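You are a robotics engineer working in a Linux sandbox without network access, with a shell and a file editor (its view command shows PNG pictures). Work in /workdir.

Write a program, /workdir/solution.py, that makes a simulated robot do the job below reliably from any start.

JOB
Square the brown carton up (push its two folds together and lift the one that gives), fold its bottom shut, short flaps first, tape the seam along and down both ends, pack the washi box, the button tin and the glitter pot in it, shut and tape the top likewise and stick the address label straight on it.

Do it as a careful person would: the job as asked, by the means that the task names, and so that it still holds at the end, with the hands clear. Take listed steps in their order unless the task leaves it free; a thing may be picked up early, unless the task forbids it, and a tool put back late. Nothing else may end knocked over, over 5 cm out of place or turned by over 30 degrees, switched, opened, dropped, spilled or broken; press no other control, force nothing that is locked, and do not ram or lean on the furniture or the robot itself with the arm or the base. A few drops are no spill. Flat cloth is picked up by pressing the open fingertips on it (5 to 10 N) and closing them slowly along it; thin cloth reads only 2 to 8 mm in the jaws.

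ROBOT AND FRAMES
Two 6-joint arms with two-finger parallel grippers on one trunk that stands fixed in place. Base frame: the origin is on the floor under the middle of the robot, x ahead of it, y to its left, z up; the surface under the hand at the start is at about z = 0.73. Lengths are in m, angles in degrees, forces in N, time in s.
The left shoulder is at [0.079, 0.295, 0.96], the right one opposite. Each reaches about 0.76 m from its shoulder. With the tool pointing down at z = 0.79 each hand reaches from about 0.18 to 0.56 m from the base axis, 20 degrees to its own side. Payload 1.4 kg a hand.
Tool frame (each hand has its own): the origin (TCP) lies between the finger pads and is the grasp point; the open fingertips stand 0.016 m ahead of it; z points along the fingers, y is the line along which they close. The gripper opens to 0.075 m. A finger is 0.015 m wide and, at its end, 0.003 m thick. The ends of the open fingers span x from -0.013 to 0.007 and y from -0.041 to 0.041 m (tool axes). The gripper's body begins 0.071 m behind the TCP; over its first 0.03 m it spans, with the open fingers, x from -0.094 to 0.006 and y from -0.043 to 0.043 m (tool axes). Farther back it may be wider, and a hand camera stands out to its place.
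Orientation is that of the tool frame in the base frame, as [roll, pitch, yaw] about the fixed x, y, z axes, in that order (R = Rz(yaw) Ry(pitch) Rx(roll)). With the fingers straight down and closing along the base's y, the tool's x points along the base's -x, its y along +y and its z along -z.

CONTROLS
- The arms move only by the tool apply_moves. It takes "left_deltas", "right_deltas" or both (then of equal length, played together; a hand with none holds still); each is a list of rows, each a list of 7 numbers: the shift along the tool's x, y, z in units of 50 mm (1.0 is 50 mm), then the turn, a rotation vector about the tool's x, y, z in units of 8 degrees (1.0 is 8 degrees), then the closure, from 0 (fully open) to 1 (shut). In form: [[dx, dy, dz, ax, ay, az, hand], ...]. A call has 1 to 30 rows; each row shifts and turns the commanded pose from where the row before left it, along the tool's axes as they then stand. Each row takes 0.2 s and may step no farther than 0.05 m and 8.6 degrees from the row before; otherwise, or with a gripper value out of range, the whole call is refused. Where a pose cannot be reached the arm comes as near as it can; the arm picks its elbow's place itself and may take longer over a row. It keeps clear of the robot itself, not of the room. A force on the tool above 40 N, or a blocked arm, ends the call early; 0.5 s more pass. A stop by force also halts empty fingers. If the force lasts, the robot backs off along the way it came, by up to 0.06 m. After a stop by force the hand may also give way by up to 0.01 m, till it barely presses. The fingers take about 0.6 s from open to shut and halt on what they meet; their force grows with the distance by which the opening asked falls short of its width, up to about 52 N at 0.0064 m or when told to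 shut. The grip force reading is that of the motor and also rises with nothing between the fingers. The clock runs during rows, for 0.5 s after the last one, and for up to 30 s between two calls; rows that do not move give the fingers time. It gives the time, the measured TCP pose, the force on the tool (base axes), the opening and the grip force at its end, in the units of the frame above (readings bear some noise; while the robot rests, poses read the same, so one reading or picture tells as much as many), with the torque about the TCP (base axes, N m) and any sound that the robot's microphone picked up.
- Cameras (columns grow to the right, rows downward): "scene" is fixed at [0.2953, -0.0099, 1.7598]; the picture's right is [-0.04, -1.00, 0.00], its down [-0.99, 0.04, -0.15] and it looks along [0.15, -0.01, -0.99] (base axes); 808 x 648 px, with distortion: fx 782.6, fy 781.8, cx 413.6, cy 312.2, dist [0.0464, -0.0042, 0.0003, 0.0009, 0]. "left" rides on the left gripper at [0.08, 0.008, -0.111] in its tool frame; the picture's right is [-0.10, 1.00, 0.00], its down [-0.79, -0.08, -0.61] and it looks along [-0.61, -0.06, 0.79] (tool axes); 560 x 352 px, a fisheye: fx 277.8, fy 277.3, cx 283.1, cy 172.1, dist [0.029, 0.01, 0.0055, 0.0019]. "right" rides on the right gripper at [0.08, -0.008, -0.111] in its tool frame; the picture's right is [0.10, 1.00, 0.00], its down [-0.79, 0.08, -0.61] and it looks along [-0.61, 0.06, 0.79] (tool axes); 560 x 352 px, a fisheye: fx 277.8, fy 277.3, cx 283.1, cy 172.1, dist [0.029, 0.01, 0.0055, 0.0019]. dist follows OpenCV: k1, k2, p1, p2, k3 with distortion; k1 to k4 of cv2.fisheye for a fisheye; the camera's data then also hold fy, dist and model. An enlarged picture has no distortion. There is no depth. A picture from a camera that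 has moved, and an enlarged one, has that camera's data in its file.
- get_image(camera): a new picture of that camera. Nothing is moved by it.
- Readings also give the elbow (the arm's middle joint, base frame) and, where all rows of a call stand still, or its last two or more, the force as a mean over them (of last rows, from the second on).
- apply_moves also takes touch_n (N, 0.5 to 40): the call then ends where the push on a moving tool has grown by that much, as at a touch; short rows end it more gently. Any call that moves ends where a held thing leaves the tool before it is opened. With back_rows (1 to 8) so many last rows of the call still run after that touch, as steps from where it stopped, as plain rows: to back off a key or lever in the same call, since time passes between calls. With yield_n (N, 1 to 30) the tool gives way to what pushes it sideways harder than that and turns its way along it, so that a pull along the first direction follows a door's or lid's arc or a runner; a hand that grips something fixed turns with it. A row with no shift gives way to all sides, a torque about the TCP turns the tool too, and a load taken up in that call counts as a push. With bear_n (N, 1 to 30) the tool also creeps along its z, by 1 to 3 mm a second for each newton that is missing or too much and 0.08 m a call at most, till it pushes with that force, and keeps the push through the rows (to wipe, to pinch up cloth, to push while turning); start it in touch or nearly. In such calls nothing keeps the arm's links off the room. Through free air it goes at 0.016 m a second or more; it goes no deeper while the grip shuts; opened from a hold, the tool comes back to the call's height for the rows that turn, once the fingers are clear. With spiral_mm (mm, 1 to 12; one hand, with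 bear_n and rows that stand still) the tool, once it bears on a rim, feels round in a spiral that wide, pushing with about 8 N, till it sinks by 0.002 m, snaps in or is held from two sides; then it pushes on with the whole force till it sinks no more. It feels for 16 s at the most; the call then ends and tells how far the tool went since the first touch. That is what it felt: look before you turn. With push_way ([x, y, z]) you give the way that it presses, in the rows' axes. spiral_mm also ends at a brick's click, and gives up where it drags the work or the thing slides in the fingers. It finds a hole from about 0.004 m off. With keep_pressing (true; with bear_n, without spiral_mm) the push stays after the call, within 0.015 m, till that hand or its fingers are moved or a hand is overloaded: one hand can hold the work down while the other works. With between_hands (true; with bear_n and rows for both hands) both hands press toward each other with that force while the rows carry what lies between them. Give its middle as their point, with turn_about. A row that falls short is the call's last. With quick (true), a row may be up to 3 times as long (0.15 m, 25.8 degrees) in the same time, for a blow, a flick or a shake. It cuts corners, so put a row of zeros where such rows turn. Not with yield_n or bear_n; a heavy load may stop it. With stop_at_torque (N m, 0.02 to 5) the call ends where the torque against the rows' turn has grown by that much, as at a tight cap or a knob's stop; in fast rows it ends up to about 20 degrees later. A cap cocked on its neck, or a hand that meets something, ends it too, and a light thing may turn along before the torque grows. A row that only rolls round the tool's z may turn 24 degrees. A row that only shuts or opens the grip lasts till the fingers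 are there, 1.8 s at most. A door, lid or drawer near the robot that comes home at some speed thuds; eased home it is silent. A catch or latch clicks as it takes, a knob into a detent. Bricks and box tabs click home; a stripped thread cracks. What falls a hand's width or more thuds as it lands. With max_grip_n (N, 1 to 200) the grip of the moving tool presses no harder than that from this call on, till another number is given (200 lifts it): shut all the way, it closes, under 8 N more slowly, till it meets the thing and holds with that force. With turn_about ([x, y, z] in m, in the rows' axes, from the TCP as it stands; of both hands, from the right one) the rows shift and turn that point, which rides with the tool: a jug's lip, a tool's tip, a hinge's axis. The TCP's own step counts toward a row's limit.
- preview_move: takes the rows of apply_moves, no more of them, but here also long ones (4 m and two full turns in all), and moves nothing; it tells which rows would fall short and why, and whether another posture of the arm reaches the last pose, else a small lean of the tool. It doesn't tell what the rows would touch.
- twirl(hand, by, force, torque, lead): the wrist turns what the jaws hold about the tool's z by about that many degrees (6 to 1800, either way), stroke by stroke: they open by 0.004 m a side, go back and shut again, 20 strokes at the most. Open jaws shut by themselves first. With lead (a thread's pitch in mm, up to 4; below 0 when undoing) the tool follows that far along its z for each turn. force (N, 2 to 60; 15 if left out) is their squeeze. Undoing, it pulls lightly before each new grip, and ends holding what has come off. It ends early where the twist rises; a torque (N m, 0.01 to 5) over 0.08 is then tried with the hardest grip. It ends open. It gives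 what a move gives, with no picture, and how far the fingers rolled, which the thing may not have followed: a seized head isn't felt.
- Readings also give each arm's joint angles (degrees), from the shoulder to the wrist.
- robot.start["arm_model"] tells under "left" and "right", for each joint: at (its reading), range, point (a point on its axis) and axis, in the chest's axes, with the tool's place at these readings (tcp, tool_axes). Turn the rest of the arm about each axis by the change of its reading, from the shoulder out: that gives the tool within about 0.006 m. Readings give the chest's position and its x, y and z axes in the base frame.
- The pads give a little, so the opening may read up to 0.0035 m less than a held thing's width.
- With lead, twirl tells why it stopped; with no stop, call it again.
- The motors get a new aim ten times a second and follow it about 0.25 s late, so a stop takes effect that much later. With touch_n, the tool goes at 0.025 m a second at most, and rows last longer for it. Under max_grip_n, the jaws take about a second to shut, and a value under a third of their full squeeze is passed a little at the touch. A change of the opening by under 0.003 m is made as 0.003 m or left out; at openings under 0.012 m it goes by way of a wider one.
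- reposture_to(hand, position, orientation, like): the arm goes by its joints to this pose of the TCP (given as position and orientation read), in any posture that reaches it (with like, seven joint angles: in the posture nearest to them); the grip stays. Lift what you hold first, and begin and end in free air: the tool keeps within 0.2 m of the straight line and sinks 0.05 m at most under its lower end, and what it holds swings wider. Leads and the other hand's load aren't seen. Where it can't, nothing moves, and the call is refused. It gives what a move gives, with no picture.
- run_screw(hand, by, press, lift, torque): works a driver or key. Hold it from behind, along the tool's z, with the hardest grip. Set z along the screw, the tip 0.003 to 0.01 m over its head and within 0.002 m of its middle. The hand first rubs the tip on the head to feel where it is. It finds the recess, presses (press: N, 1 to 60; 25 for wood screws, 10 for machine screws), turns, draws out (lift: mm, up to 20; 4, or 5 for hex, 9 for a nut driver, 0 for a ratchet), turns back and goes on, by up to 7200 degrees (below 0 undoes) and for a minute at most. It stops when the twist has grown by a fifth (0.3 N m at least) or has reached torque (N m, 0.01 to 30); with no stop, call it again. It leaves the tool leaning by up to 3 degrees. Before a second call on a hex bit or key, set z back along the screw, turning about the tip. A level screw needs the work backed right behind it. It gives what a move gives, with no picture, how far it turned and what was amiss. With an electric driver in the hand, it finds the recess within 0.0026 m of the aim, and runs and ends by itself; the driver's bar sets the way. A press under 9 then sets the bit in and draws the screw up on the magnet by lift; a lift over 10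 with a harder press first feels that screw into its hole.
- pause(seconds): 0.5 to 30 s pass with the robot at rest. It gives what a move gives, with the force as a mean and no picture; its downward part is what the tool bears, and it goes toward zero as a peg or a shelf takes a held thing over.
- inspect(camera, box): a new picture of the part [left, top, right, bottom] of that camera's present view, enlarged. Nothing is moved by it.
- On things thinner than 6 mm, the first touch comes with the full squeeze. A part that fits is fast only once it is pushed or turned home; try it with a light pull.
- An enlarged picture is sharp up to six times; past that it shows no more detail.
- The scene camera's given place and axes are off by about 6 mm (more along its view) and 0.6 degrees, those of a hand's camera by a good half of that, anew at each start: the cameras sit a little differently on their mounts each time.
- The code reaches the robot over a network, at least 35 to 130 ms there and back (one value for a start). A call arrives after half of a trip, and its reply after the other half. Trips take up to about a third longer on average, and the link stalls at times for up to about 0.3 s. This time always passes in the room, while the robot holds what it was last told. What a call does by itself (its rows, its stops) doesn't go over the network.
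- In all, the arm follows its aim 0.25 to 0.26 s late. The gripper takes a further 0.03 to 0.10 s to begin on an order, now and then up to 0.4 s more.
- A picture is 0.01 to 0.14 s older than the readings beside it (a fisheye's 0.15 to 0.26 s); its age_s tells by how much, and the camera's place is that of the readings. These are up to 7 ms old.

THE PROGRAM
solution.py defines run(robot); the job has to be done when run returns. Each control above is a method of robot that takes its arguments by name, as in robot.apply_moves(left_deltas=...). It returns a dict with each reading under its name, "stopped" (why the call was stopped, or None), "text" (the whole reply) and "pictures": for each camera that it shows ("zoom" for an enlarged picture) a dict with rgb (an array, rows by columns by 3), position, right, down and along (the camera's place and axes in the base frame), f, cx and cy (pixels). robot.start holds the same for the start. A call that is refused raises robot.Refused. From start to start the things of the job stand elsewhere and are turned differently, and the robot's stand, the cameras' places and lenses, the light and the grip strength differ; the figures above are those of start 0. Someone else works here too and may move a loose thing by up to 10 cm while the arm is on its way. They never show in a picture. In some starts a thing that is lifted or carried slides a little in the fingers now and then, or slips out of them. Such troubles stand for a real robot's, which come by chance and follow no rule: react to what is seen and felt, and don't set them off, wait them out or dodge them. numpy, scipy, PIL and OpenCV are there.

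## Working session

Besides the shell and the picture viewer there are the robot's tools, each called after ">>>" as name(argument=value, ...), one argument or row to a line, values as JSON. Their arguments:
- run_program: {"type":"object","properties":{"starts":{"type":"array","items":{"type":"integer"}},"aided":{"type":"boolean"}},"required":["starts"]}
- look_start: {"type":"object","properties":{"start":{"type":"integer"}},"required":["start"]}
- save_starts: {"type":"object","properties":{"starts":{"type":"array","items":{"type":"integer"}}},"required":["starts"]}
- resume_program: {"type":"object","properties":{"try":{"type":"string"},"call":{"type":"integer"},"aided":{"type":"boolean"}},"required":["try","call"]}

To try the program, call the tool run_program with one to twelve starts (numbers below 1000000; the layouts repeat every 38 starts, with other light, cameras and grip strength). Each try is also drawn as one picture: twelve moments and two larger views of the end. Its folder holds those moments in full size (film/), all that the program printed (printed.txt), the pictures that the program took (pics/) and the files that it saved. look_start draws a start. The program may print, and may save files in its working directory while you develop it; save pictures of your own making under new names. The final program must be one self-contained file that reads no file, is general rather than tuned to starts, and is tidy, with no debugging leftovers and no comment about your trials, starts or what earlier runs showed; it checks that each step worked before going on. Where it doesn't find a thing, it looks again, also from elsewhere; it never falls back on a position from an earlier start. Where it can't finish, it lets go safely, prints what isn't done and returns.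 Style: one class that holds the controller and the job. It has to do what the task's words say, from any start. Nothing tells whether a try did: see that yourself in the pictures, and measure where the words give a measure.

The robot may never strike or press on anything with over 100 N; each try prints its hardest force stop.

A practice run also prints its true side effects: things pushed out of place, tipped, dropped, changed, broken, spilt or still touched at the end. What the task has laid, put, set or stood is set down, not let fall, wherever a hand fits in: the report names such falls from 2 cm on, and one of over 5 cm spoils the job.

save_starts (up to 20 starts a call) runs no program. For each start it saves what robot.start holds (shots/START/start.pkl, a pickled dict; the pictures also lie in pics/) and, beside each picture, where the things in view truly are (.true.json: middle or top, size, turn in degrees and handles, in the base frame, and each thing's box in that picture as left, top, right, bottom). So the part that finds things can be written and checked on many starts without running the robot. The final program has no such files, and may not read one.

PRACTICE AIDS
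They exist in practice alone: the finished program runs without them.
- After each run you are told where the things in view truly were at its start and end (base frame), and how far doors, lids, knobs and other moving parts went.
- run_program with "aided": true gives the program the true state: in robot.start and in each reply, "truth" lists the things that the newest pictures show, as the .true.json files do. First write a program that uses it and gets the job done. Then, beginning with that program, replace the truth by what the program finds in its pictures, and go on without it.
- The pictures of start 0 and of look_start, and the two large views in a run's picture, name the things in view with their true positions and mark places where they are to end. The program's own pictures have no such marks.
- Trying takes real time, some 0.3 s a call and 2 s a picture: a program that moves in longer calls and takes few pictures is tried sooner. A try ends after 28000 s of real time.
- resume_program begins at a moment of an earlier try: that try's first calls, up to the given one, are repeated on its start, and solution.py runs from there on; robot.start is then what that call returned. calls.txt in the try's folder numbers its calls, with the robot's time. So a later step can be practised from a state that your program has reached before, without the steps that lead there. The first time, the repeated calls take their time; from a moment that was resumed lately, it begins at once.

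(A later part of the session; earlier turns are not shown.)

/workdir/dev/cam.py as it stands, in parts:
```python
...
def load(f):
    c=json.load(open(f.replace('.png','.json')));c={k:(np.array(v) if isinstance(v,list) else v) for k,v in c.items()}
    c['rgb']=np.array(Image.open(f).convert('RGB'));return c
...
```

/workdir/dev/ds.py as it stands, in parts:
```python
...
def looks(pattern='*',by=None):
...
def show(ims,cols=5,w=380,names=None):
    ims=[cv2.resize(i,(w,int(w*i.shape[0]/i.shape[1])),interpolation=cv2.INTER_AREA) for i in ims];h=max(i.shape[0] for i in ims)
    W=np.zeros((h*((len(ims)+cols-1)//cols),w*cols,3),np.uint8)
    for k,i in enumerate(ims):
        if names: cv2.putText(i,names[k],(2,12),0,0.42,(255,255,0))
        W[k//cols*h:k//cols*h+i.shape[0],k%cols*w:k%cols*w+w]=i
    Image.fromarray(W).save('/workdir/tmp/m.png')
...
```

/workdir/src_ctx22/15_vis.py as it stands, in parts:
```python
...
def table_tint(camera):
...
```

View /workdir/tmp/m.png

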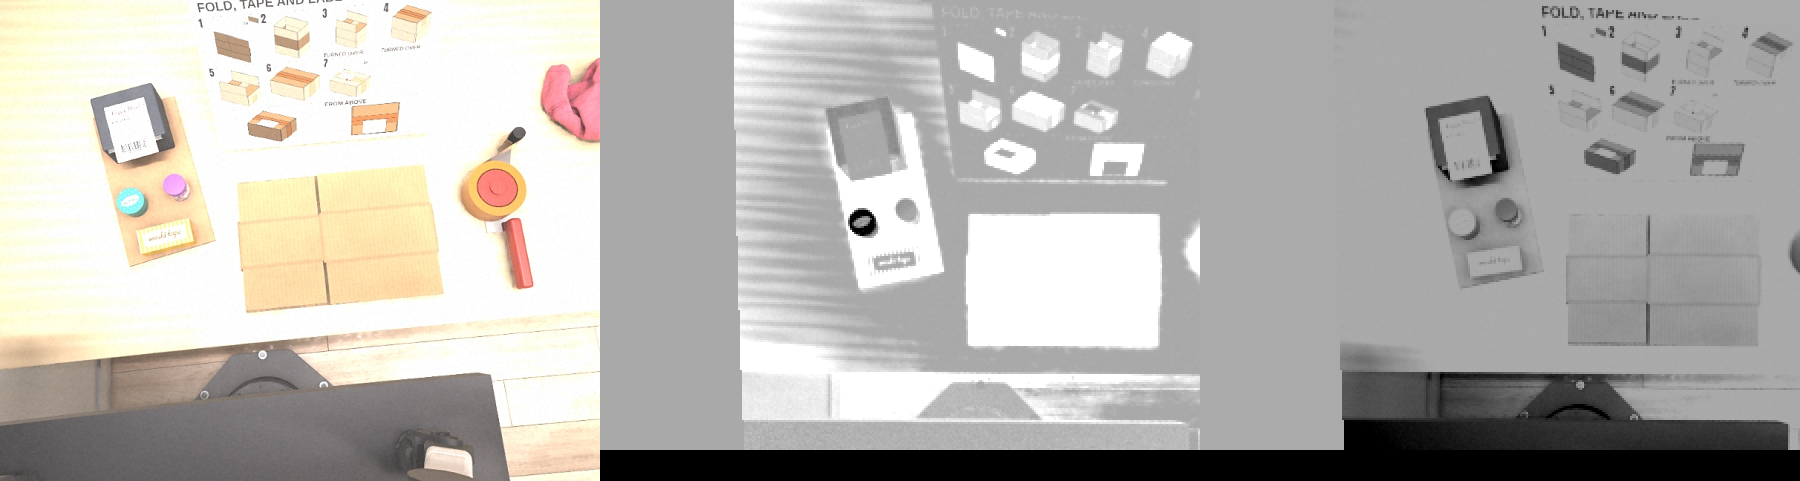

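```bash
cd /workdir && ls shots | wc -l && ls shots | sort -n | tail -3 && python3 - <<'E'
exec(open('/workdir/dev/ds.py').read())
S={}
for p in glob.glob('shots/*/pics/000_scene.png'): S[int(p.split('/')[1])]=p[:-9]
for p in glob.glob('data/*/000_scene.png'):
    r=p.split('/')[1]
    if 'start' in r and r[:3] in('131','138','146','152','105','112','097','136'): S[int(r.split('start')[1])]=p[:-9]
R=[]
for s,p in S.items():
    R.append((s,*[np.exp(table_tint(cam.load(p+k+'.png'))[2])-4 for k in('scene','left','right')]))
R=np.array(R);print(len(R))
for k in(1,2,3):
    o=np.argsort(R[:,k]);print(np.percentile(R[:,k],[0,5,25,50,75,95,100]).round(),'dark',R[o[:4],0],'bright',R[o[-6:]][:,[0,k]].round().astype(int).tolist())
show([cam.load(S[243]+k+'.png')['rgb'] for k in('scene','left','right')],3,550)
E
```

```text
58
55
56
57
140
[122. 133. 147. 159. 171. 191. 254.] dark [240.  99. 199.  57.] bright [[71, 197], [172, 200], [23, 214], [25, 216], [1, 218], [243, 254]]
[ 92. 112. 139. 152. 166. 191. 206.] dark [171. 175.  18. 250.] bright [[13, 196], [196, 198], [1, 199], [54, 202], [234, 203], [178, 206]]
[102. 130. 143. 153. 167. 188. 210.] dark [240. 164.  32. 161.] bright [[46, 194], [22, 198], [1, 199], [13, 209], [28, 210], [218, 210]]
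```

View /workdir/tmp/m.png

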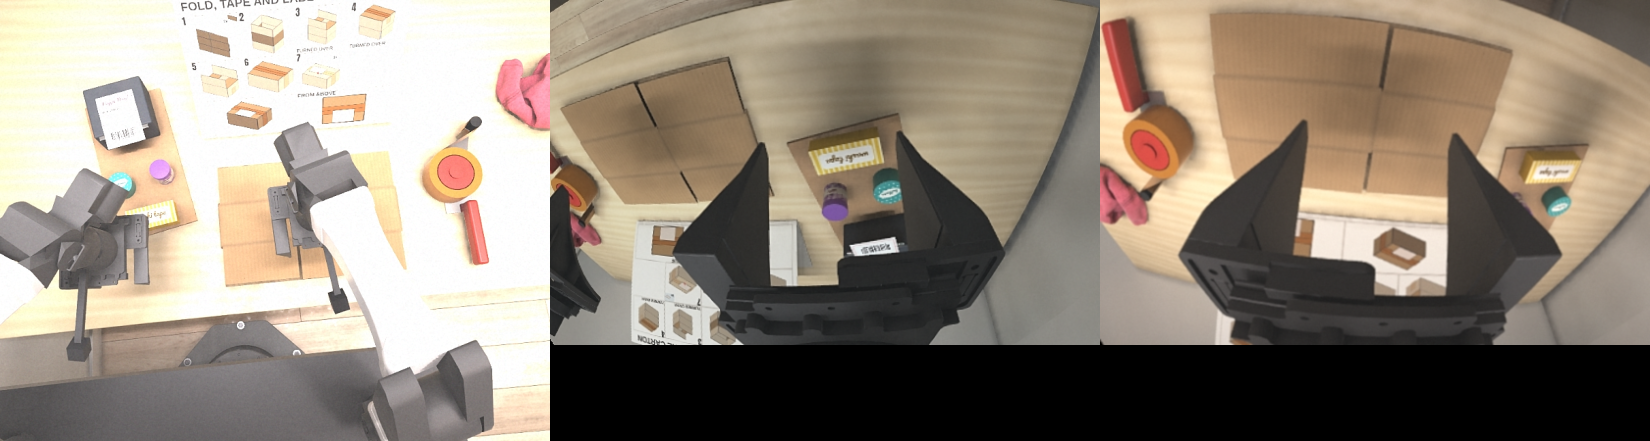

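>>> save_starts(
  starts=[300,301,302,303,304,305,306,307,308,309,310,311,312,313,314,315,316,317,318,319],
)

```text
shots/300: start.pkl, pics/000_scene.true.json, pics/000_right.true.json, pics/000_left.true.json
shots/301: start.pkl, pics/000_scene.true.json, pics/000_right.true.json, pics/000_left.true.json
shots/302: start.pkl, pics/000_scene.true.json, pics/000_right.true.json, pics/000_left.true.json
shots/303: start.pkl, pics/000_scene.true.json, pics/000_right.true.json, pics/000_left.true.json
shots/304: start.pkl, pics/000_scene.true.json, pics/000_right.true.json, pics/000_left.true.json
shots/305: start.pkl, pics/000_scene.true.json, pics/000_right.true.json, pics/000_left.true.json
shots/306: start.pkl, pics/000_scene.true.json, pics/000_right.true.json, pics/000_left.true.json
shots/307: start.pkl, pics/000_scene.true.json, pics/000_right.true.json, pics/000_left.true.json
shots/308: start.pkl, pics/000_scene.true.json, pics/000_right.true.json, pics/000_left.true.json
shots/309: start.pkl, pics/000_scene.true.json, pics/000_right.true.json, pics/000_left.true.json
shots/310: start.pkl, pics/000_scene.true.json, pics/000_right.true.json, pics/000_left.true.json
shots/311: start.pkl, pics/000_scene.true.json, pics/000_right.true.json, pics/000_left.true.json
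shots/312: start.pkl, pics/000_scene.true.json, pics/000_right.true.json, pics/000_left.true.json
shots/313: start.pkl, pics/000_scene.true.json, pics/000_right.true.json, pics/000_left.true.json
shots/314: start.pkl, pics/000_scene.true.json, pics/000_right.true.json, pics/000_left.true.json
shots/315: start.pkl, pics/000_scene.true.json, pics/000_right.true.json, pics/000_left.true.json
shots/316: start.pkl, pics/000_scene.true.json, pics/000_right.true.json, pics/000_left.true.json
shots/317: start.pkl, pics/000_scene.true.json, pics/000_right.true.json, pics/000_left.true.json
shots/318: start.pkl, pics/000_scene.true.json, pics/000_right.true.json, pics/000_left.true.json
shots/319: start.pkl, pics/000_scene.true.json, pics/000_right.true.json, pics/000_left.true.json
```

```bash
cd /workdir && sed -n '1411,1432p' runs/152_start242/log.txt | cut -c1-110; echo; sed -n '1082,1099p;1121,1135p' runs/152_start251/log.txt | cut -c1-230; sed -n '955,976p;1022,1036p' runs/152_start251/log.txt | cut -c1-200
```

```text
      drag right [ 460 -480  784] [-36   2   0] 0 16
940 1652 rise:li r [ 501 -584  884] e [-1  1  0] [0 0 0] F [ 5 -3  0] o 0 m 5 
941 1654 travel:sw r [ 455 -479  885] e [-5  2  0] [ 0  1 -1] F [ 6 -2  0] o 0 m 27 
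942 1655 travel:mo r [ 455 -479  829] e [-5  1  5] [0 1 0] F [-1 -1  1] o 0 m 39 
943 1656 drag:tr r [ 461 -481  823] e [ 1 -1 -1] [0 0 0] F [-4  3  0] o 0 m 40 
944 1657 drag:sh r [ 459 -480  799] e [0 0 1] [0 0 0] F [-1 -1  2] o 0 m 44 
945 1658 plant:sh r [ 462 -482  795] e [ 3 -2  0] [0 0 0] F [-1  0  2] o 0 m 45 
946 1659 plant:sh r [ 461 -481  792] e [ 1 -1  0] [0 0 0] F [0 0 2] o 0 m 45 
947 1660 plant:sh r [ 461 -481  790] e [ 2 -1  1] [0 0 0] F [-1 -1  2] o 0 m 46 
948 1660 plant:sh r [ 462 -482  787] e [ 2 -1  1] [0 0 0] F [0 0 2] o 0 m 46 
949 1661 plant:sh r [ 462 -481  786] e [ 3 -1  3] [0 0 0] F [-3  0  6] o 0 m 47 
950 1662 plant:sh r [ 462 -481  785] e [ 2 -1  5] [0 0 0] F [-1  0 12] o 0 m 47 
951 1663 plant:sh r [ 462 -481  784] e [ 2 -1  7] [0 0 0] F [ 0 -1 17] o 0 m 48 
952 1665 drag:mo r [ 448 -484  782] e [24 -5 -2] [-1 -5  1] F [ 3  0 16] o 0 m 52 
953 1666 drag:mo r [ 431 -479  829] e [ 7  0 -5] [ 0 -1  0] F [ 0  0 -2] o 0 m 43 
954 1667 rise:li r [ 433 -480  880] e [ 9 -1 -5] [ 0 -2  0] F [ 0  0 -2] o 75 m 32 
955 1669 travel:sw r [ 464 -567  888] e [1 0 4] [ 0 -1  2] F [-8  6 -2] o 75 m 9 
956 1670 travel:mo r [ 464 -567  870] e [1 0 4] [ 0 -1  0] F [-7  5 -1] o 75 m 8 
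957 pause 0.5
958 get_image right
      gun on its roll [ 501 -599] 107 err [-13  19   3] 11 0
959 1673 rise:li r [ 461 -564  884] e [-2  3  0] [1 0 0] F [ 5 -3  1] o 75 m 9 

      gun flipped [ 448 -615] 126 err [-12   6   1] 4 176
705 1258 grip_gun:mo r [ 471 -644  738] e [ 3 -1  1] [ 0  0 -1] F [-1  1  1] o 75 m 45 
706 1262 grip_gun:gr r [ 473 -644  736] e [ 5 -1 -1] [ 0 -1 -1] F [ 3 -2  1] o 22 m 45 
707 1268 turn_gun_:mo r [ 375 -566 1020] e [ 5 -5 -7] [-1  0  0] F [ 0  0 -6] o 22 m 14 
708 1271 turn_gun_:sw r [ 459 -613 1024] e [-3  0 -3] [ 0  1 -2] F [-5  4 -8] o 22 m 4 
709 pause 2
710 1280 turn_gun_:mo r [ 308 -726  902] e [-49 -66 165] [-9 -7  4] F [ 0  2 17] o 47 m 16 
711 1284 turn_gun_:mo r [ 362 -690  766] e [  5 -31  28] [-6 -5  3] F [ 1 -3  0] o 60 m 40 stopped in row 17 (right hand): the force on the tool passed its limit at 176 N (the readings are from after the stop); the commanded pose 
      trouble moving the tape gun stopped in row 17 (right hand): the force on the tool passed its limit
      recover
712 1285 recover:li r [ 365 -693  823] e [ 3 -3 -2] [-1 -1  0] F [ 3 -4 -2] o 45 m 35 
713 1287 rise:li r [ 365 -691  884] e [ 3 -1 -2] [-1  0  0] F [-1  2 -2] o 21 m 26 
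714 1291 park:sw r [   9 -597 1034] e [ 1 -2 -6] [0 0 2] F [-2 -3  2] o 0 m 32 
715 reposture_to clock: 1291.4 left_position: [0.2724, 0.2877, 1.0541] left_orientation: [-179.3, 35.4, 177.7] left_contact_force: [-1.8, -1.0, -3.2] left_moment: [-0.
716 reposture_to clock: 1292.2 left_position: [0.2725, 0.2878, 1.0538] left_orientation: [-179.4, 35.3, 177.5] left_contact_force: [-1.2, -1.1, -2.0] left_moment: [-0.
717 1297 travel:sw r [ 345 -450  982] e [-2  2 -1] [ 1 -1 -1] F [0 0 2] o 75 m 30 
718 pause 0.5
719 get_image right
      drag right [ 453 -859  833] [68 42  0] 0 12
735 1321 travel:sw r [ 450 -859  890] e [-4  0  0] [0 1 0] F [ 2 -2  1] o 27 m 4 
736 1322 travel:mo r [ 451 -857  867] e [-3  2 -6] [0 1 0] F [ 3 -6 -1] o 0 m 8 
737 1323 drag:tr r [ 455 -864  881] e [ 2 -4  8] [-1 -1  0] F [ 1 -2  0] o 0 m 7 
738 1324 drag:sh r [ 451 -857  847] e [-3  3  0] [1 1 0] F [ 3 -6  0] o 0 m 12 
739 1325 plant:sh r [ 453 -860  850] e [ 0 -1  5] [0 0 0] F [-4  7  1] o 0 m 13 
740 1326 plant:sh r [ 453 -860  847] e [ 0 -1  6] [0 0 0] F [ 3 -2  1] o 0 m 13 
741 1326 plant:sh r [ 454 -861  845] e [ 1 -2  7] [-1  0  0] F [ 3 -3  1] o 0 m 14 
742 1327 plant:sh r [ 455 -862  845] e [ 2 -3 10] [-1 -1  0] F [ 1 -1  2] o 0 m 14 
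743 1328 plant:sh r [ 457 -864  844] e [ 3 -5 12] [-1 -1  0] F [-5  7  2] o 0 m 15 
744 1332 drag:mo r [ 508 -802  812] e [-14  15 -32] [5 4 0] F [-5  6  1] o 0 m 23 
745 1333 drag:mo r [ 522 -817  892] e [ 1  1 -2] [0 0 0] F [ 3 -4 -2] o 0 m 30 
746 1337 travel:sw r [ 415 -643 1039] e [ 7  0 -2] [ 0 -2  0] F [ 6 -2  1] o 75 m 40 
747 pause 0.5
748 get_image right
622 1117 roll:mo r [ 469 -267  827] e [-11  16   0] [3 1 2] F [ 4 -3  6] o 22 m 50  heard:rip
623 1118 roll:mo r [ 462 -237  827] e [-10  14   0] [2 1 1] F [ 1 -3  6] o 22 m 48  heard:rip
624 1120 roll:mo r [ 455 -206  828] e [-9 13  1] [2 1 2] F [ 3 -2  6] o 22 m 44  heard:rip
625 1122 roll:mo r [ 448 -176  828] e [-7 11  1] [2 0 1] F [ 3 -2  6] o 22 m 41  heard:rip
626 1124 tape_half:mo r [ 474 -237  935] e [10 -5  4] [-1 -2 -2] F [-3  3 -6] o 22 m 56  heard:snap
627 1127 tape_half:mo r [ 511 -393  837] e [17 -9 53] [-2 -3 -1] F [ 0 -1  0] o 26 m 37 stopped in row 10 (left hand): the force on the tool passed its limit at 40 N (the readings are from after the s
      wall 88 B [90,90,90,90] T [90,90,90,90] [0.461,-0.212,0.738] 102.0 90
      trouble taping stopped in row 10 (left hand): the force on the tool passed its limit 
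      recover
628 1128 recover:li l [ 459 -155  921] e [ 12 -12  30] [-7 -3  0] F [ 1 -1 -2] o 75 m 38 
628 1128 recover:li r [ 518 -398  901] e [ 7 -5  5] [-1 -1  0] F [ 1  0 -2] o 0 m 37 
629 1129 rise:li l [ 457 -150  967] e [10 -7 30] [-7 -3  0] F [ 0 -1 -3] o 75 m 22 
630 1133 park:sw l [ 293  293 1016] e [ 13   5 -24] [-7 -2 -2] F [1 0 1] o 75 m 25 
630 1133 park:sw r [   6 -592 1052] e [-2  3 12] [-1  1  0] F [-1 -2  2] o 0 m 32 
631 reposture_to clock: 1133.7 left_position: [0.2752, 0.2852, 1.0543] left_orientation: [-178.9, 36.4, 175.8] left_contact_force: [-1.3, 2.0, -3.6] left_moment: [-0.0
632 reposture_to clock: 1134.5 left_position: [0.2722, 0.2883, 1.0531] left_orientation: [179.9, 35.3, 176.5] left_contact_force: [-0.1, 1.3, -3.0] left_moment: [-0.01
633 inspect scene [124, 75, 690, 556]
      carton T [ 461 -212] 12 90 [90 86 90 90] err [0 0] -0.2
634 1141 travel:sw r [ 489 -374  892] e [-1 -1  1] [-1  0 -1] F [-7  2 -2] o 75 m 6 
635 1142 travel:mo r [ 485 -372  843] e [-4  0  3] [ 0  1 -1] F [-1  0  2] o 75 m 13 
636 pause 0.5
637 get_image right
      wall 88 B [90,90,90,90] T [90,90,90,90] [0.459,-0.215,0.738] -45.0 90
658 1186 slide:th l [424 -79 799] e [ 2  0 -4] [0 0 2] F [ 4 -3 -2] o 0 m 59 
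658 1186 slide:th r [ 500 -345  803] e [ 6 -2 -1] [-1 -1 -1] F [-5  3  1] o 0 m 42 
      wall 88 B [90,90,90,90] T [90,90,90,90] [0.466,-0.205,0.738] -75.0 90
659 1188 slide:mo l [427 -78 872] e [ 6 -4  0] [-1 -1  1] F [-1 -1 -2] o 0 m 59 
659 1188 slide:mo r [ 499 -349  868] e [ 4  0 -5] [0 0 0] F [ 1  1 -2] o 0 m 32 
660 1191 park:sw l [ 284  286 1043] e [ 4 -2  3] [-1 -1  1] F [ 1 -1  2] o 0 m 25 
660 1191 park:sw r [  11 -595 1039] e [ 3  1 -1] [1 0 1] F [-1 -2  3] o 0 m 32 
661 inspect scene [121, 75, 687, 556]
      carton T [ 467 -209] 16 90 [90 90 88 90] err [ 1 -4] 0.7
662 1196 travel:sw r [ 421 -635  886] e [ 0 -3  1] [-1  0 -1] F [-5  7 -1] o 75 m 20 
663 1197 travel:mo r [ 417 -631  869] e [-4  1  2] [ 0  1 -1] F [-1  1  1] o 75 m 24 
664 pause 0.5
665 get_image right
      gun on its roll [ 630 -650] 125 err [ 1 14  0] 4 90
```

```bash
cd /workdir && python3 - <<'E'
exec(open('/workdir/dev/ds.py').read())
I=[];N=[]
for r in('152_start242','152_start251'):
    L=[d for d in looks(r) if {'sight_gun','find_gun','grip_gun'}&set(d['by'])]
    for d in L[-3:]: I.append(d['camera']['rgb'].copy());N.append(d['name'])
    I.append(np.array(Image.open(sorted(glob.glob(f'runs/{r}/film/11*'))[0]).convert('RGB')));N.append('')
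show(I,4,460,N)
E
```

```text
(no output)
```

View /workdir/tmp/m.png

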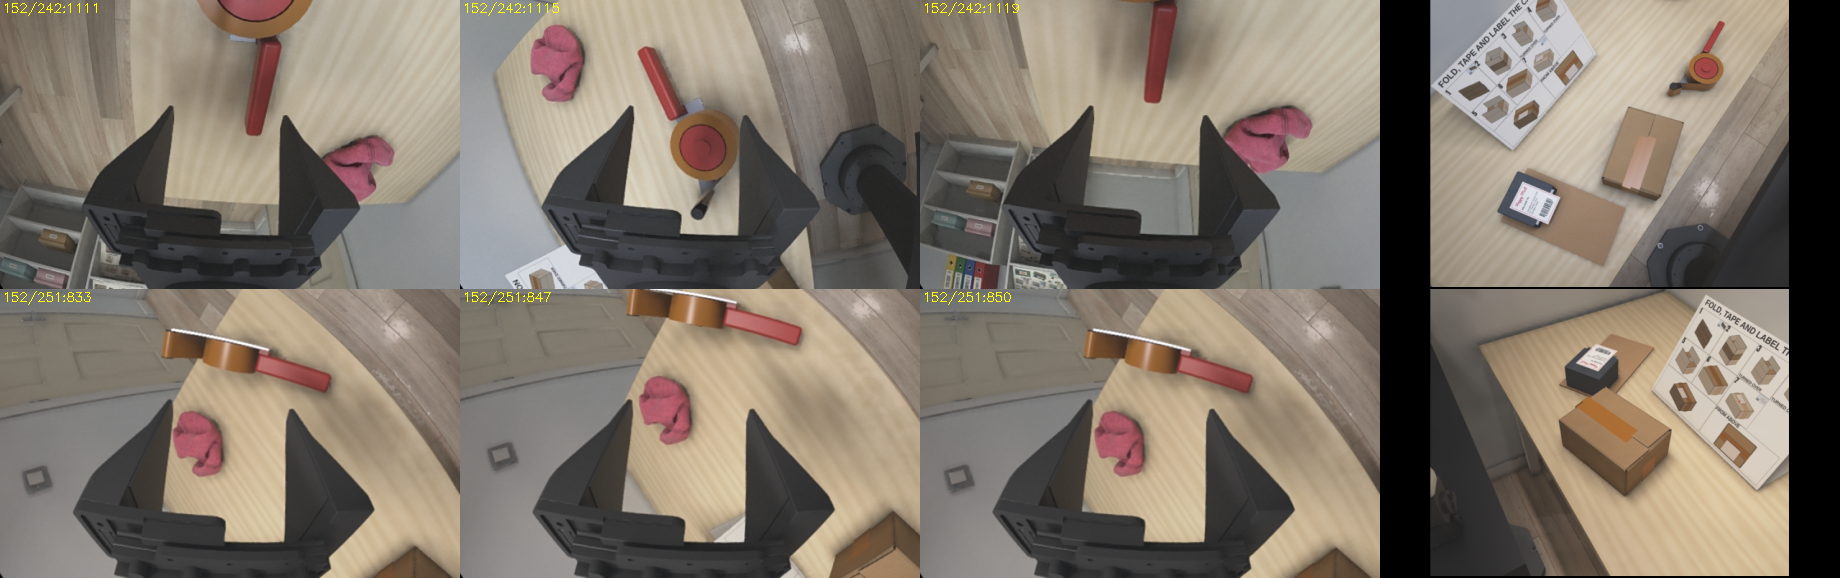

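```bash
cd /workdir && grep -h "held thing left\|passed its limit" runs/{131,136,138,146,152}*/log.txt /dev/null -H | grep -v trouble | grep " r \[.*right hand\| l \[.*left hand" | sed 's/runs.//;s/_start/\//;s/.log.txt//;s/stopped in//;s/(the readings.*//;s/the force on the tool passed its limit//;s/; the commanded.*//;s/  */ /g' | cut -c1-170
```

```text
131/171:433 777 set_down:mo l [ 421 -155 783] e [ 1 1 18] [1 0 0] F [0 0 0] o 25 m 60 row 2 (left hand): the held thing left the tool
131/172:304 538 skim:mo r [ 428 -593 826] e [73 41 44] [-19 -21 31] F [-1 1 0] o 0 m 24 row 18 (right hand): the held thing left the tool
131/172:773 1406 grip_gun:gr r [ 372 -618 738] e [1 0 0] [ 0 0 -1] F [1 0 4] o 22 m 46 row 1 (right hand): at 40 N 
131/177:252 464 skim:mo r [ 618 -593 828] e [ 92 -279 44] [ 102 57 -106] F [ 0 0 -1] o 0 m 43 row 1 (right hand): the held thing left the tool
131/177:690 1318 hold_down:mo l [440 -86 854] e [-4 -6 23] [-3 1 -1] F [-1 2 10] o 75 m 65 row 10 (left hand): at 42 N 
131/177:712 1355 hold_down:mo l [441 -87 854] e [-4 -6 23] [-3 0 -1] F [ 1 1 10] o 74 m 64 row 10 (left hand): at 46 N 
131/177:734 1392 hold_down:mo l [439 -85 854] e [-6 -5 23] [-3 1 -1] F [1 0 9] o 74 m 64 row 9 (left hand): at 41 N 
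131/177:756 1429 hold_down:mo l [439 -85 854] e [-6 -4 23] [-3 1 -1] F [-2 2 9] o 75 m 65 row 10 (left hand): at 43 N 
131/177:778 1466 hold_down:mo l [442 -86 854] e [-3 -6 23] [-3 0 -1] F [ 1 0 10] o 75 m 63 row 10 (left hand): at 42 N 
131/177:800 1503 hold_down:mo l [442 -86 853] e [-3 -6 22] [-3 1 -1] F [ 2 0 10] o 74 m 64 row 10 (left hand): at 45 N 
131/177:822 1540 hold_down:mo l [443 -87 854] e [-2 -6 23] [-3 0 -1] F [-1 2 9] o 74 m 64 row 10 (left hand): at 42 N 
131/177:844 1576 hold_down:mo l [441 -88 854] e [-3 -7 23] [-3 0 -1] F [ 2 0 10] o 74 m 65 row 10 (left hand): at 45 N 
131/178:404 751 take:sh r [ 399 -132 809] e [ 3 3 -5] [ 1 -1 0] F [ 0 0 -1] o 29 m 21 row 5 (right hand): the held thing left the tool
131/178:877 1650 skim:mo r [ 468 -483 786] e [10 0 4] [ 0 -1 1] F [ 0 0 -1] o 0 m 70 row 6 (right hand): the held thing left the tool
131/179:470 878 rise:li r [631 11 889] e [4 1 0] [ 0 -1 1] F [-1 -1 -1] o 19 m 7 row 3 (right hand): the held thing left the tool
131/181:609 1134 hold_down:mo l [ 418 -105 841] e [-3 -1 10] [-1 1 0] F [-1 1 5] o 75 m 70 row 10 (left hand): at 40 N 
131/182:452 802 rise:li l [584 283 883] e [ 5 0 -2] [ 0 -1 0] F [ 1 0 -1] o 28 m 9 row 3 (left hand): the held thing left the tool
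131/182:590 1058 skim:mo r [ 466 -582 824] e [63 51 42] [-17 -20 29] F [0 0 0] o 0 m 18 row 19 (right hand): the held thing left the tool
136/184:163 276 fold_pair:th r [ 436 -269 938] e [ -4 -25 54] [ 1 -2 -1] F [-6 -7 9] o 75 m 52 row 4 (right hand): at 44 N 
136/184:175 295 fold_pair:th r [ 449 -254 937] e [ -2 -25 54] [ 1 -2 -1] F [-6 -7 10] o 75 m 52 row 4 (right hand): at 44 N 
136/184:195 329 fold_pair:th r [ 434 -262 939] e [ -2 -26 56] [ 1 -2 -1] F [-6 -6 9] o 75 m 52 row 3 (right hand): at 45 N 
136/184:207 348 fold_pair:th r [ 426 -277 940] e [ -1 -33 57] [ 0 -2 -1] F [-7 -8 11] o 75 m 51 row 3 (right hand): at 48 N 
136/196:571 1116 fold_pair:th l [429 -46 810] e [-12 39 20] [3 3 1] F [ 5 -2 -2] o 75 m 61 row 6 (left hand): at 42 N 
136/196:588 1154 fold_pair:th l [423 -45 814] e [-14 38 25] [3 3 0] F [ 4 -1 -3] o 75 m 59 row 6 (left hand): at 44 N 
136/196:605 1192 fold_pair:th l [415 -37 790] e [-16 44 1] [6 4 1] F [ 6 -2 -1] o 74 m 56 row 8 (left hand): at 43 N 
136/196:622 1230 fold_pair:th l [402 -36 789] e [-19 44 -1] [7 5 1] F [-1 4 0] o 75 m 50 row 8 (left hand): at 40 N 
136/196:639 1269 fold_pair:th l [428 -34 819] e [-14 38 29] [2 3 1] F [ 5 -1 -1] o 75 m 57 row 5 (left hand): at 40 N 
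136/196:656 1307 fold_pair:th l [424 -36 820] e [-16 37 30] [2 3 0] F [ 5 -2 -2] o 75 m 54 row 5 (left hand): at 40 N 
136/196:673 1346 fold_pair:th l [423 -43 823] e [-16 34 33] [2 2 0] F [ 4 -2 -2] o 74 m 51 row 5 (left hand): at 40 N 
136/197:366 666 rise:li r [438 -1 877] e [ 5 2 -7] [0 0 0] F [1 1 0] o 17 m 5 row 3 (right hand): the held thing left the tool
138/184:584 1043 fold_pair:th l [387 -59 827] e [-5 22 37] [ 0 -1 0] F [-3 4 11] o 74 m 49 row 6 (left hand): at 48 N 
138/184:650 1195 slide:th l [352 -74 779] e [ 20 3 -20] [ 4 3 -6] F [-1 2 0] o 0 m 26 row 11 (left hand): at 40 N 
138/201:201 360 skim:mo r [ 545 -582 828] e [ 52 -263 44] [ 102 57 -107] F [ 0 -1 0] o 0 m 40 row 1 (right hand): the held thing left the tool
138/203:471 873 rise:li r [ 384 -155 957] e [ 3 0 -4] [ 0 -1 0] F [ 0 0 -2] o 28 m 8 row 5 (right hand): the held thing left the tool
138/213:238 438 skim:mo r [ 494 -583 830] e [67 51 48] [-19 -24 36] F [-1 0 0] o 0 m 15 row 18 (right hand): the held thing left the tool
138/218:504 931 take:sh r [ 386 -122 808] e [ 4 0 -4] [ 0 -1 0] F [2 1 1] o 28 m 36 row 5 (right hand): the held thing left the tool
146/232: 34 46 grip_gun:gr r [ 559 -609 788] e [46 4 50] [ 3 -12 1] F [ 0 -1 12] o 8 m 47 row 1 (right hand): at 48 N 
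146/232: 87 131 grip_gun:mo r [ 449 -641 757] e [-2 3 19] [2 0 0] F [ 3 -3 -2] o 75 m 54 row 7 (right hand): at 40 N 
146/232:102 153 grip_gun:mo r [ 466 -640 784] e [ 1 0 47] [ 3 -2 -1] F [-1 -2 10] o 75 m 51 row 7 (right hand): at 48 N 
146/232:117 175 grip_gun:mo r [ 463 -638 768] e [ 0 1 30] [1 0 0] F [ 5 -6 3] o 75 m 54 row 7 (right hand): at 40 N 
146/232:132 198 grip_gun:mo r [ 481 -634 783] e [ 8 3 45] [ 3 -4 -1] F [-2 2 4] o 75 m 49 row 7 (right hand): at 41 N 
146/232:147 221 grip_gun:mo r [ 500 -626 782] e [15 6 45] [ 5 -6 -1] F [ 3 -5 7] o 75 m 46 row 7 (right hand): at 40 N 
146/232:162 243 grip_gun:mo r [ 517 -626 786] e [ 6 1 49] [ 3 -4 -1] F [ 3 -4 12] o 75 m 32 row 7 (right hand): at 49 N 
146/232:184 275 lay_gun:gr r [ 444 -634 746] e [ 6 -1 8] [ 0 -2 1] F [ 4 -5 -2] o 53 m 45 row 1 (right hand): at 40 N 
146/237: 49 70 grip_gun:gr r [ 595 -573 785] e [39 14 48] [ 6 -10 2] F [ 2 -2 14] o 31 m 18 row 1 (right hand): at 40 N 
146/237: 66 98 grip_gun:gr r [ 652 -607 777] e [ 40 -19 39] [ -3 -10 0] F [ 9 -5 0] o 0 m 16 row 1 (right hand): at 40 N 
146/237:106 160 grip_gun:mo r [ 510 -586 766] e [31 -6 29] [-1 -8 0] F [ 1 0 -3] o 75 m 66 row 7 (right hand): at 40 N 
146/237:398 706 tape_half:mo r [ 530 -337 816] e [ 7 -1 32] [ 0 -1 0] F [-1 0 1] o 0 m 42 row 13 (right hand): the held thing left the tool
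146/239:495 890 take:sh l [443 146 790] e [ 7 -2 -31] [ 0 -1 0] F [-2 1 0] o 12 m 60 row 4 (left hand): the held thing left the tool
146/241:454 800 take:sh l [509 141 814] e [ 4 1 -7] [ 0 -1 -1] F [ 1 0 -2] o 38 m 19 row 5 (left hand): the held thing left the tool
152/242:289 494 roll_up_e:tr r [ 522 -287 858] e [6 1 5] [ 0 -2 0] F [ 0 0 -1] o 0 m 47 row 1 (right hand): the held thing left the tool
152/242:832 1482 tape_half:mo r [ 524 -322 803] e [17 -3 19] [-1 -4 0] F [0 0 0] o 0 m 44 row 10 (right hand): the held thing left the tool
152/245: 98 114 raise_fol:mo l [421 -25 733] e [ 0 -5 7] [-2 0 -1] F [-1 2 2] o 0 m 55 row 4 (left hand): at 45 N 
152/246:348 641 take:sh l [477 316 811] e [ 4 2 -7] [ 0 -1 0] F [1 0 0] o 19 m 61 row 5 (left hand): the held thing left the tool
152/250:206 364 skim:mo r [ 604 -399 872] e [ 81 -77 88] [ 74 48 -68] F [ 0 -1 0] o 0 m 42 row 8 (right hand): the held thing left the tool
152/250:805 1459 skim:mo r [ 503 -482 782] e [ 2 -7 -1] [ 0 -1 3] F [1 0 0] o 0 m 69 row 7 (right hand): the held thing left the tool
152/251:711 1284 turn_gun_:mo r [ 362 -690 766] e [ 5 -31 28] [-6 -5 3] F [ 1 -3 0] o 60 m 40 row 17 (right hand): at 176 N 
152/253:502 877 take:sh l [530 260 816] e [ 5 0 -4] [ 0 -1 0] F [0 0 1] o 20 m 13 row 5 (left hand): the held thing left the tool
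152/253:684 1227 skim:mo r [ 614 -598 827] e [ 121 -273 43] [ 105 51 -106] F [ 0 0 -1] o 0 m 43 row 1 (right hand): the held thing left the tool
```

```bash
cd /workdir && sed -n '1020,1135p' runs/152_start253/log.txt | grep -v "pause\|get_image\|reposture\|park:\|rise:\|travel:\|inspect" | sed 's/  */ /g;s/\[ /[/g' | cut -c1-120; python3 - <<'E'
exec(open('/workdir/dev/ds.py').read())
I=[];N=[]
for d in looks('152_start253'):
    if d['n']>660 and 'half_taped' in d['by']: I.append(d['camera']['rgb'].copy());N.append(d['name'])
show(I,4,420,N)
E
```

```text
 carton T [460 -151] 12 90 [88 90 52 54] err [-3 -7] -0.5
 gun flat [388 -650] 24 err [9 -13 0] -1 0
 carton T [460 -151] 11 90 [88 90 52 54] err [-3 -7] -0.6
671 1210 hold_down:sw l [445 -80 930] e [-1 2 -1] [1 1 1] F [0 -1 2] o 75 m 49 
671 1210 hold_down:sw r [9 -595 1040] e [1 0 0] [1 0 1] F [0 -3 2] o 74 m 32 
672 1212 hold_down:mo l [444 -80 891] e [-1 3 0] [1 1 0] F [-1 0 2] o 75 m 57 
673 1212 hold_down:tr l [447 -83 891] e [1 -1 0] [0 0 0] F [-3 1 1] o 75 m 58 
674 1214 hold_down:mo l [447 -87 866] e [1 -4 5] [-1 0 -1] F [-2 2 7] o 75 m 62 
 wall 88 B [90,90,90,90] T [89,89,67,73] [0.461,-0.145,0.738] 101.0 90
675 1215 hold_down:mo l [443 -87 842] e [-3 -5 11] [-2 1 -1] F [-8 9 30] o 74 m 63 
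 wall 88 B [90,90,90,90] T [90,90,81,90] [0.461,-0.145,0.738] 101.0 90
 held [0 -2] -0.3 err [-3 -10] -1.1
 wall 88 B [90,90,90,90] T [90,90,81,90] [0.462,-0.145,0.738] 101.0 90
679 1220 grip_gun:tr r [425 -635 817] e [0 -1 0] [-1 0 0] F [-1 2 2] o 74 m 15 
 gun flat [379 -656] 22 err [0 -19 0] -3 0
681 1223 grip_gun:mo r [417 -642 738] e [1 -1 1] [0 0 0] F [-1 1 4] o 74 m 14 
682 1224 grip_gun:gr r [418 -643 737] e [2 -2 0] [0 -1 0] F [-3 5 3] o 22 m 14 
683 1226 take_gun:sh r [425 -644 791] e [9 -3 4] [0 -3 0] F [1 -1 -2] o 24 m 14 
684 1227 skim:mo r [614 -598 827] e [121 -273 43] [105 51 -106] F [0 0 -1] o 0 m 43 stopped in row 1 (right hand): the h
 wall 88 B [90,90,90,90] T [90,90,80,90] [0.462,-0.146,0.738] 101.0 90
 trouble taping stopped in row 1 (right hand): the held thing left the tool; the comma
 recover
685 1228 recover:li l [453 -94 917] e [7 -11 26] [-5 -1 -1] F [4 -3 -1] o 75 m 57 
685 1228 recover:li r [621 -599 903] e [6 -1 16] [0 -3 0] F [1 -1 -2] o 0 m 15 
 wall 88 B [90,90,90,90] T [89,89,53,53] [0.462,-0.146,0.738] 101.0 90
 carton T [460 -152] 11 90 [88 90 52 54] err [-4 -7] -1.0
 taped False [0.26] 12
 gun flat [396 -665] 27 err [12 -11 0] -1 0
 carton T [460 -152] 11 90 [88 90 52 54] err [-4 -8] -1.2
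703 1258 hold_down:sw l [445 -81 931] e [-2 2 0] [1 1 1] F [-5 3 -2] o 75 m 48 
703 1258 hold_down:sw r [10 -594 1040] e [2 1 0] [0 0 1] F [0 -3 2] o 75 m 32 
704 1259 hold_down:mo l [443 -81 892] e [-3 3 1] [1 1 1] F [0 0 2] o 75 m 57 
705 1260 hold_down:tr l [448 -84 891] e [2 -1 0] [0 0 0] F [-1 0 2] o 75 m 58 
706 1261 hold_down:mo l [446 -87 867] e [0 -4 6] [-1 0 -1] F [-2 2 8] o 75 m 61 
 wall 88 B [90,90,90,90] T [89,89,66,73] [0.462,-0.146,0.738] 101.0 90
707 1263 hold_down:mo l [443 -87 843] e [-4 -4 12] [-2 1 -1] F [-9 8 30] o 74 m 63 
 wall 88 B [90,90,90,90] T [90,90,81,90] [0.462,-0.146,0.738] 101.0 90
 held [0 -2] 0.0 err [-4 -10] -1.2
711 1268 grip_gun:tr r [433 -649 816] e [1 -2 -1] [-1 0 0] F [0 1 1] o 75 m 18 
 gun flat [383 -671] 25 err [-1 -17 0] -3 0
713 1271 grip_gun:mo r [423 -655 738] e [4 -1 1] [0 0 0] F [-1 -2 5] o 75 m 19 
714 1272 grip_gun:gr r [423 -654 736] e [4 -1 -1] [0 -1 0] F [-2 2 2] o 22 m 19 
715 1274 take_gun:sh r [422 -657 783] e [3 -4 -4] [-1 0 0] F [1 -1 -7] o 22 m 19 
716 1279 skim:mo r [489 -320 781] e [-5 6 -3] [1 2 -1] F [6 -2 -6] o 22 m 43 
717 1280 roll_up_e:mo r [494 -303 772] e [-8 6 -1] [1 1 1] F [-1 0 0] o 22 m 45 
718 1281 roll_up_e:tr r [502 -308 772] e [-1 1 -1] [0 0 0] F [-5 3 -4] o 22 m 46 
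719 1284 roll:mo r [492 -258 782] e [-1 17 9] [3 0 2] F [6 -12 -4] o 22 m 39 heard:rip
720 1286 roll:mo r [494 -258 813] e [0 17 6] [3 -1 2] F [2 -8 -8] o 22 m 39 heard:rip, snap, rip
721 1287 roll:mo r [495 -258 823] e [4 11 6] [2 -1 1] F [2 -6 -9] o 22 m 43 
722 1288 roll:mo r [495 -259 829] e [4 11 6] [2 -1 1] F [2 -6 -8] o 22 m 43 heard:rip
723 1289 roll:mo r [494 -258 834] e [4 11 5] [2 -1 1] F [3 -5 -9] o 22 m 43 
724 1290 roll:mo r [494 -259 841] e [5 11 6] [2 -1 1] F [2 -5 -6] o 22 m 43 
725 1291 roll:mo r [492 -254 850] e [3 16 9] [3 -1 1] F [2 -6 -8] o 22 m 43 
726 1292 roll:mo r [489 -255 852] e [0 15 5] [3 0 1] F [2 -5 -9] o 22 m 43 
727 1292 roll:mo r [489 -254 858] e [-1 15 5] [3 0 1] F [2 -6 -8] o 22 m 43 
 trouble taping the roller did not get over the edge
 recover
728 1294 recover:li l [447 -87 889] e [1 -4 -2] [-1 0 0] F [0 -1 -2] o 75 m 57 
728 1294 recover:li r [490 -265 916] e [0 5 3] [1 0 1] F [1 -1 -7] o 22 m 50 
 wall 88 B [90,90,90,90] T [89,89,53,53] [0.462,-0.146,0.738] 101.0 90
729 1298 recover:sw r [605 -587 867] e [2 1 8] [-1 -1 1] F [-4 6 -3] o 22 m 17 heard:snap
730 1300 skim:mo r [417 -632 782] e [2 1 0] [1 0 1] F [3 -6 -7] o 22 m 17 
731 1301 lay_gun:tr r [416 -634 784] e [1 0 2] [0 0 0] F [3 -7 -6] o 22 m 16 
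732 1303 lay_gun:mo r [417 -635 749] e [2 -2 7] [-1 -1 0] F [-1 2 0] o 22 m 16 
733 1304 lay_gun:mo r [419 -637 742] e [5 -4 6] [-1 -2 0] F [-3 6 2] o 22 m 16 
734 1306 lay_gun:gr r [417 -636 740] e [2 -2 3] [-1 -1 0] F [-3 6 3] o 75 m 16 
735 1307 lay_gun:sh r [416 -636 854] e [2 -3 -3] [-1 -1 0] F [1 0 -2] o 75 m 16 
 carton T [461 -152] 12 90 [88 90 52 54] err [-3 -8] -0.6
 taped True [1.0, 1.0, 0.0] 12
744 1324 slide:sw l [428 -6 898] e [-3 4 -3] [1 0 -1] F [-4 2 0] o 0 m 66 
744 1324 slide:sw r [489 -301 888] e [-2 -3 -5] [-2 0 1] F [3 -1 0] o 0 m 35 
745 1325 slide:mo l [428 -14 803] e [-4 4 -1] [1 1 0] F [0 1 2] o 0 m 66 
```

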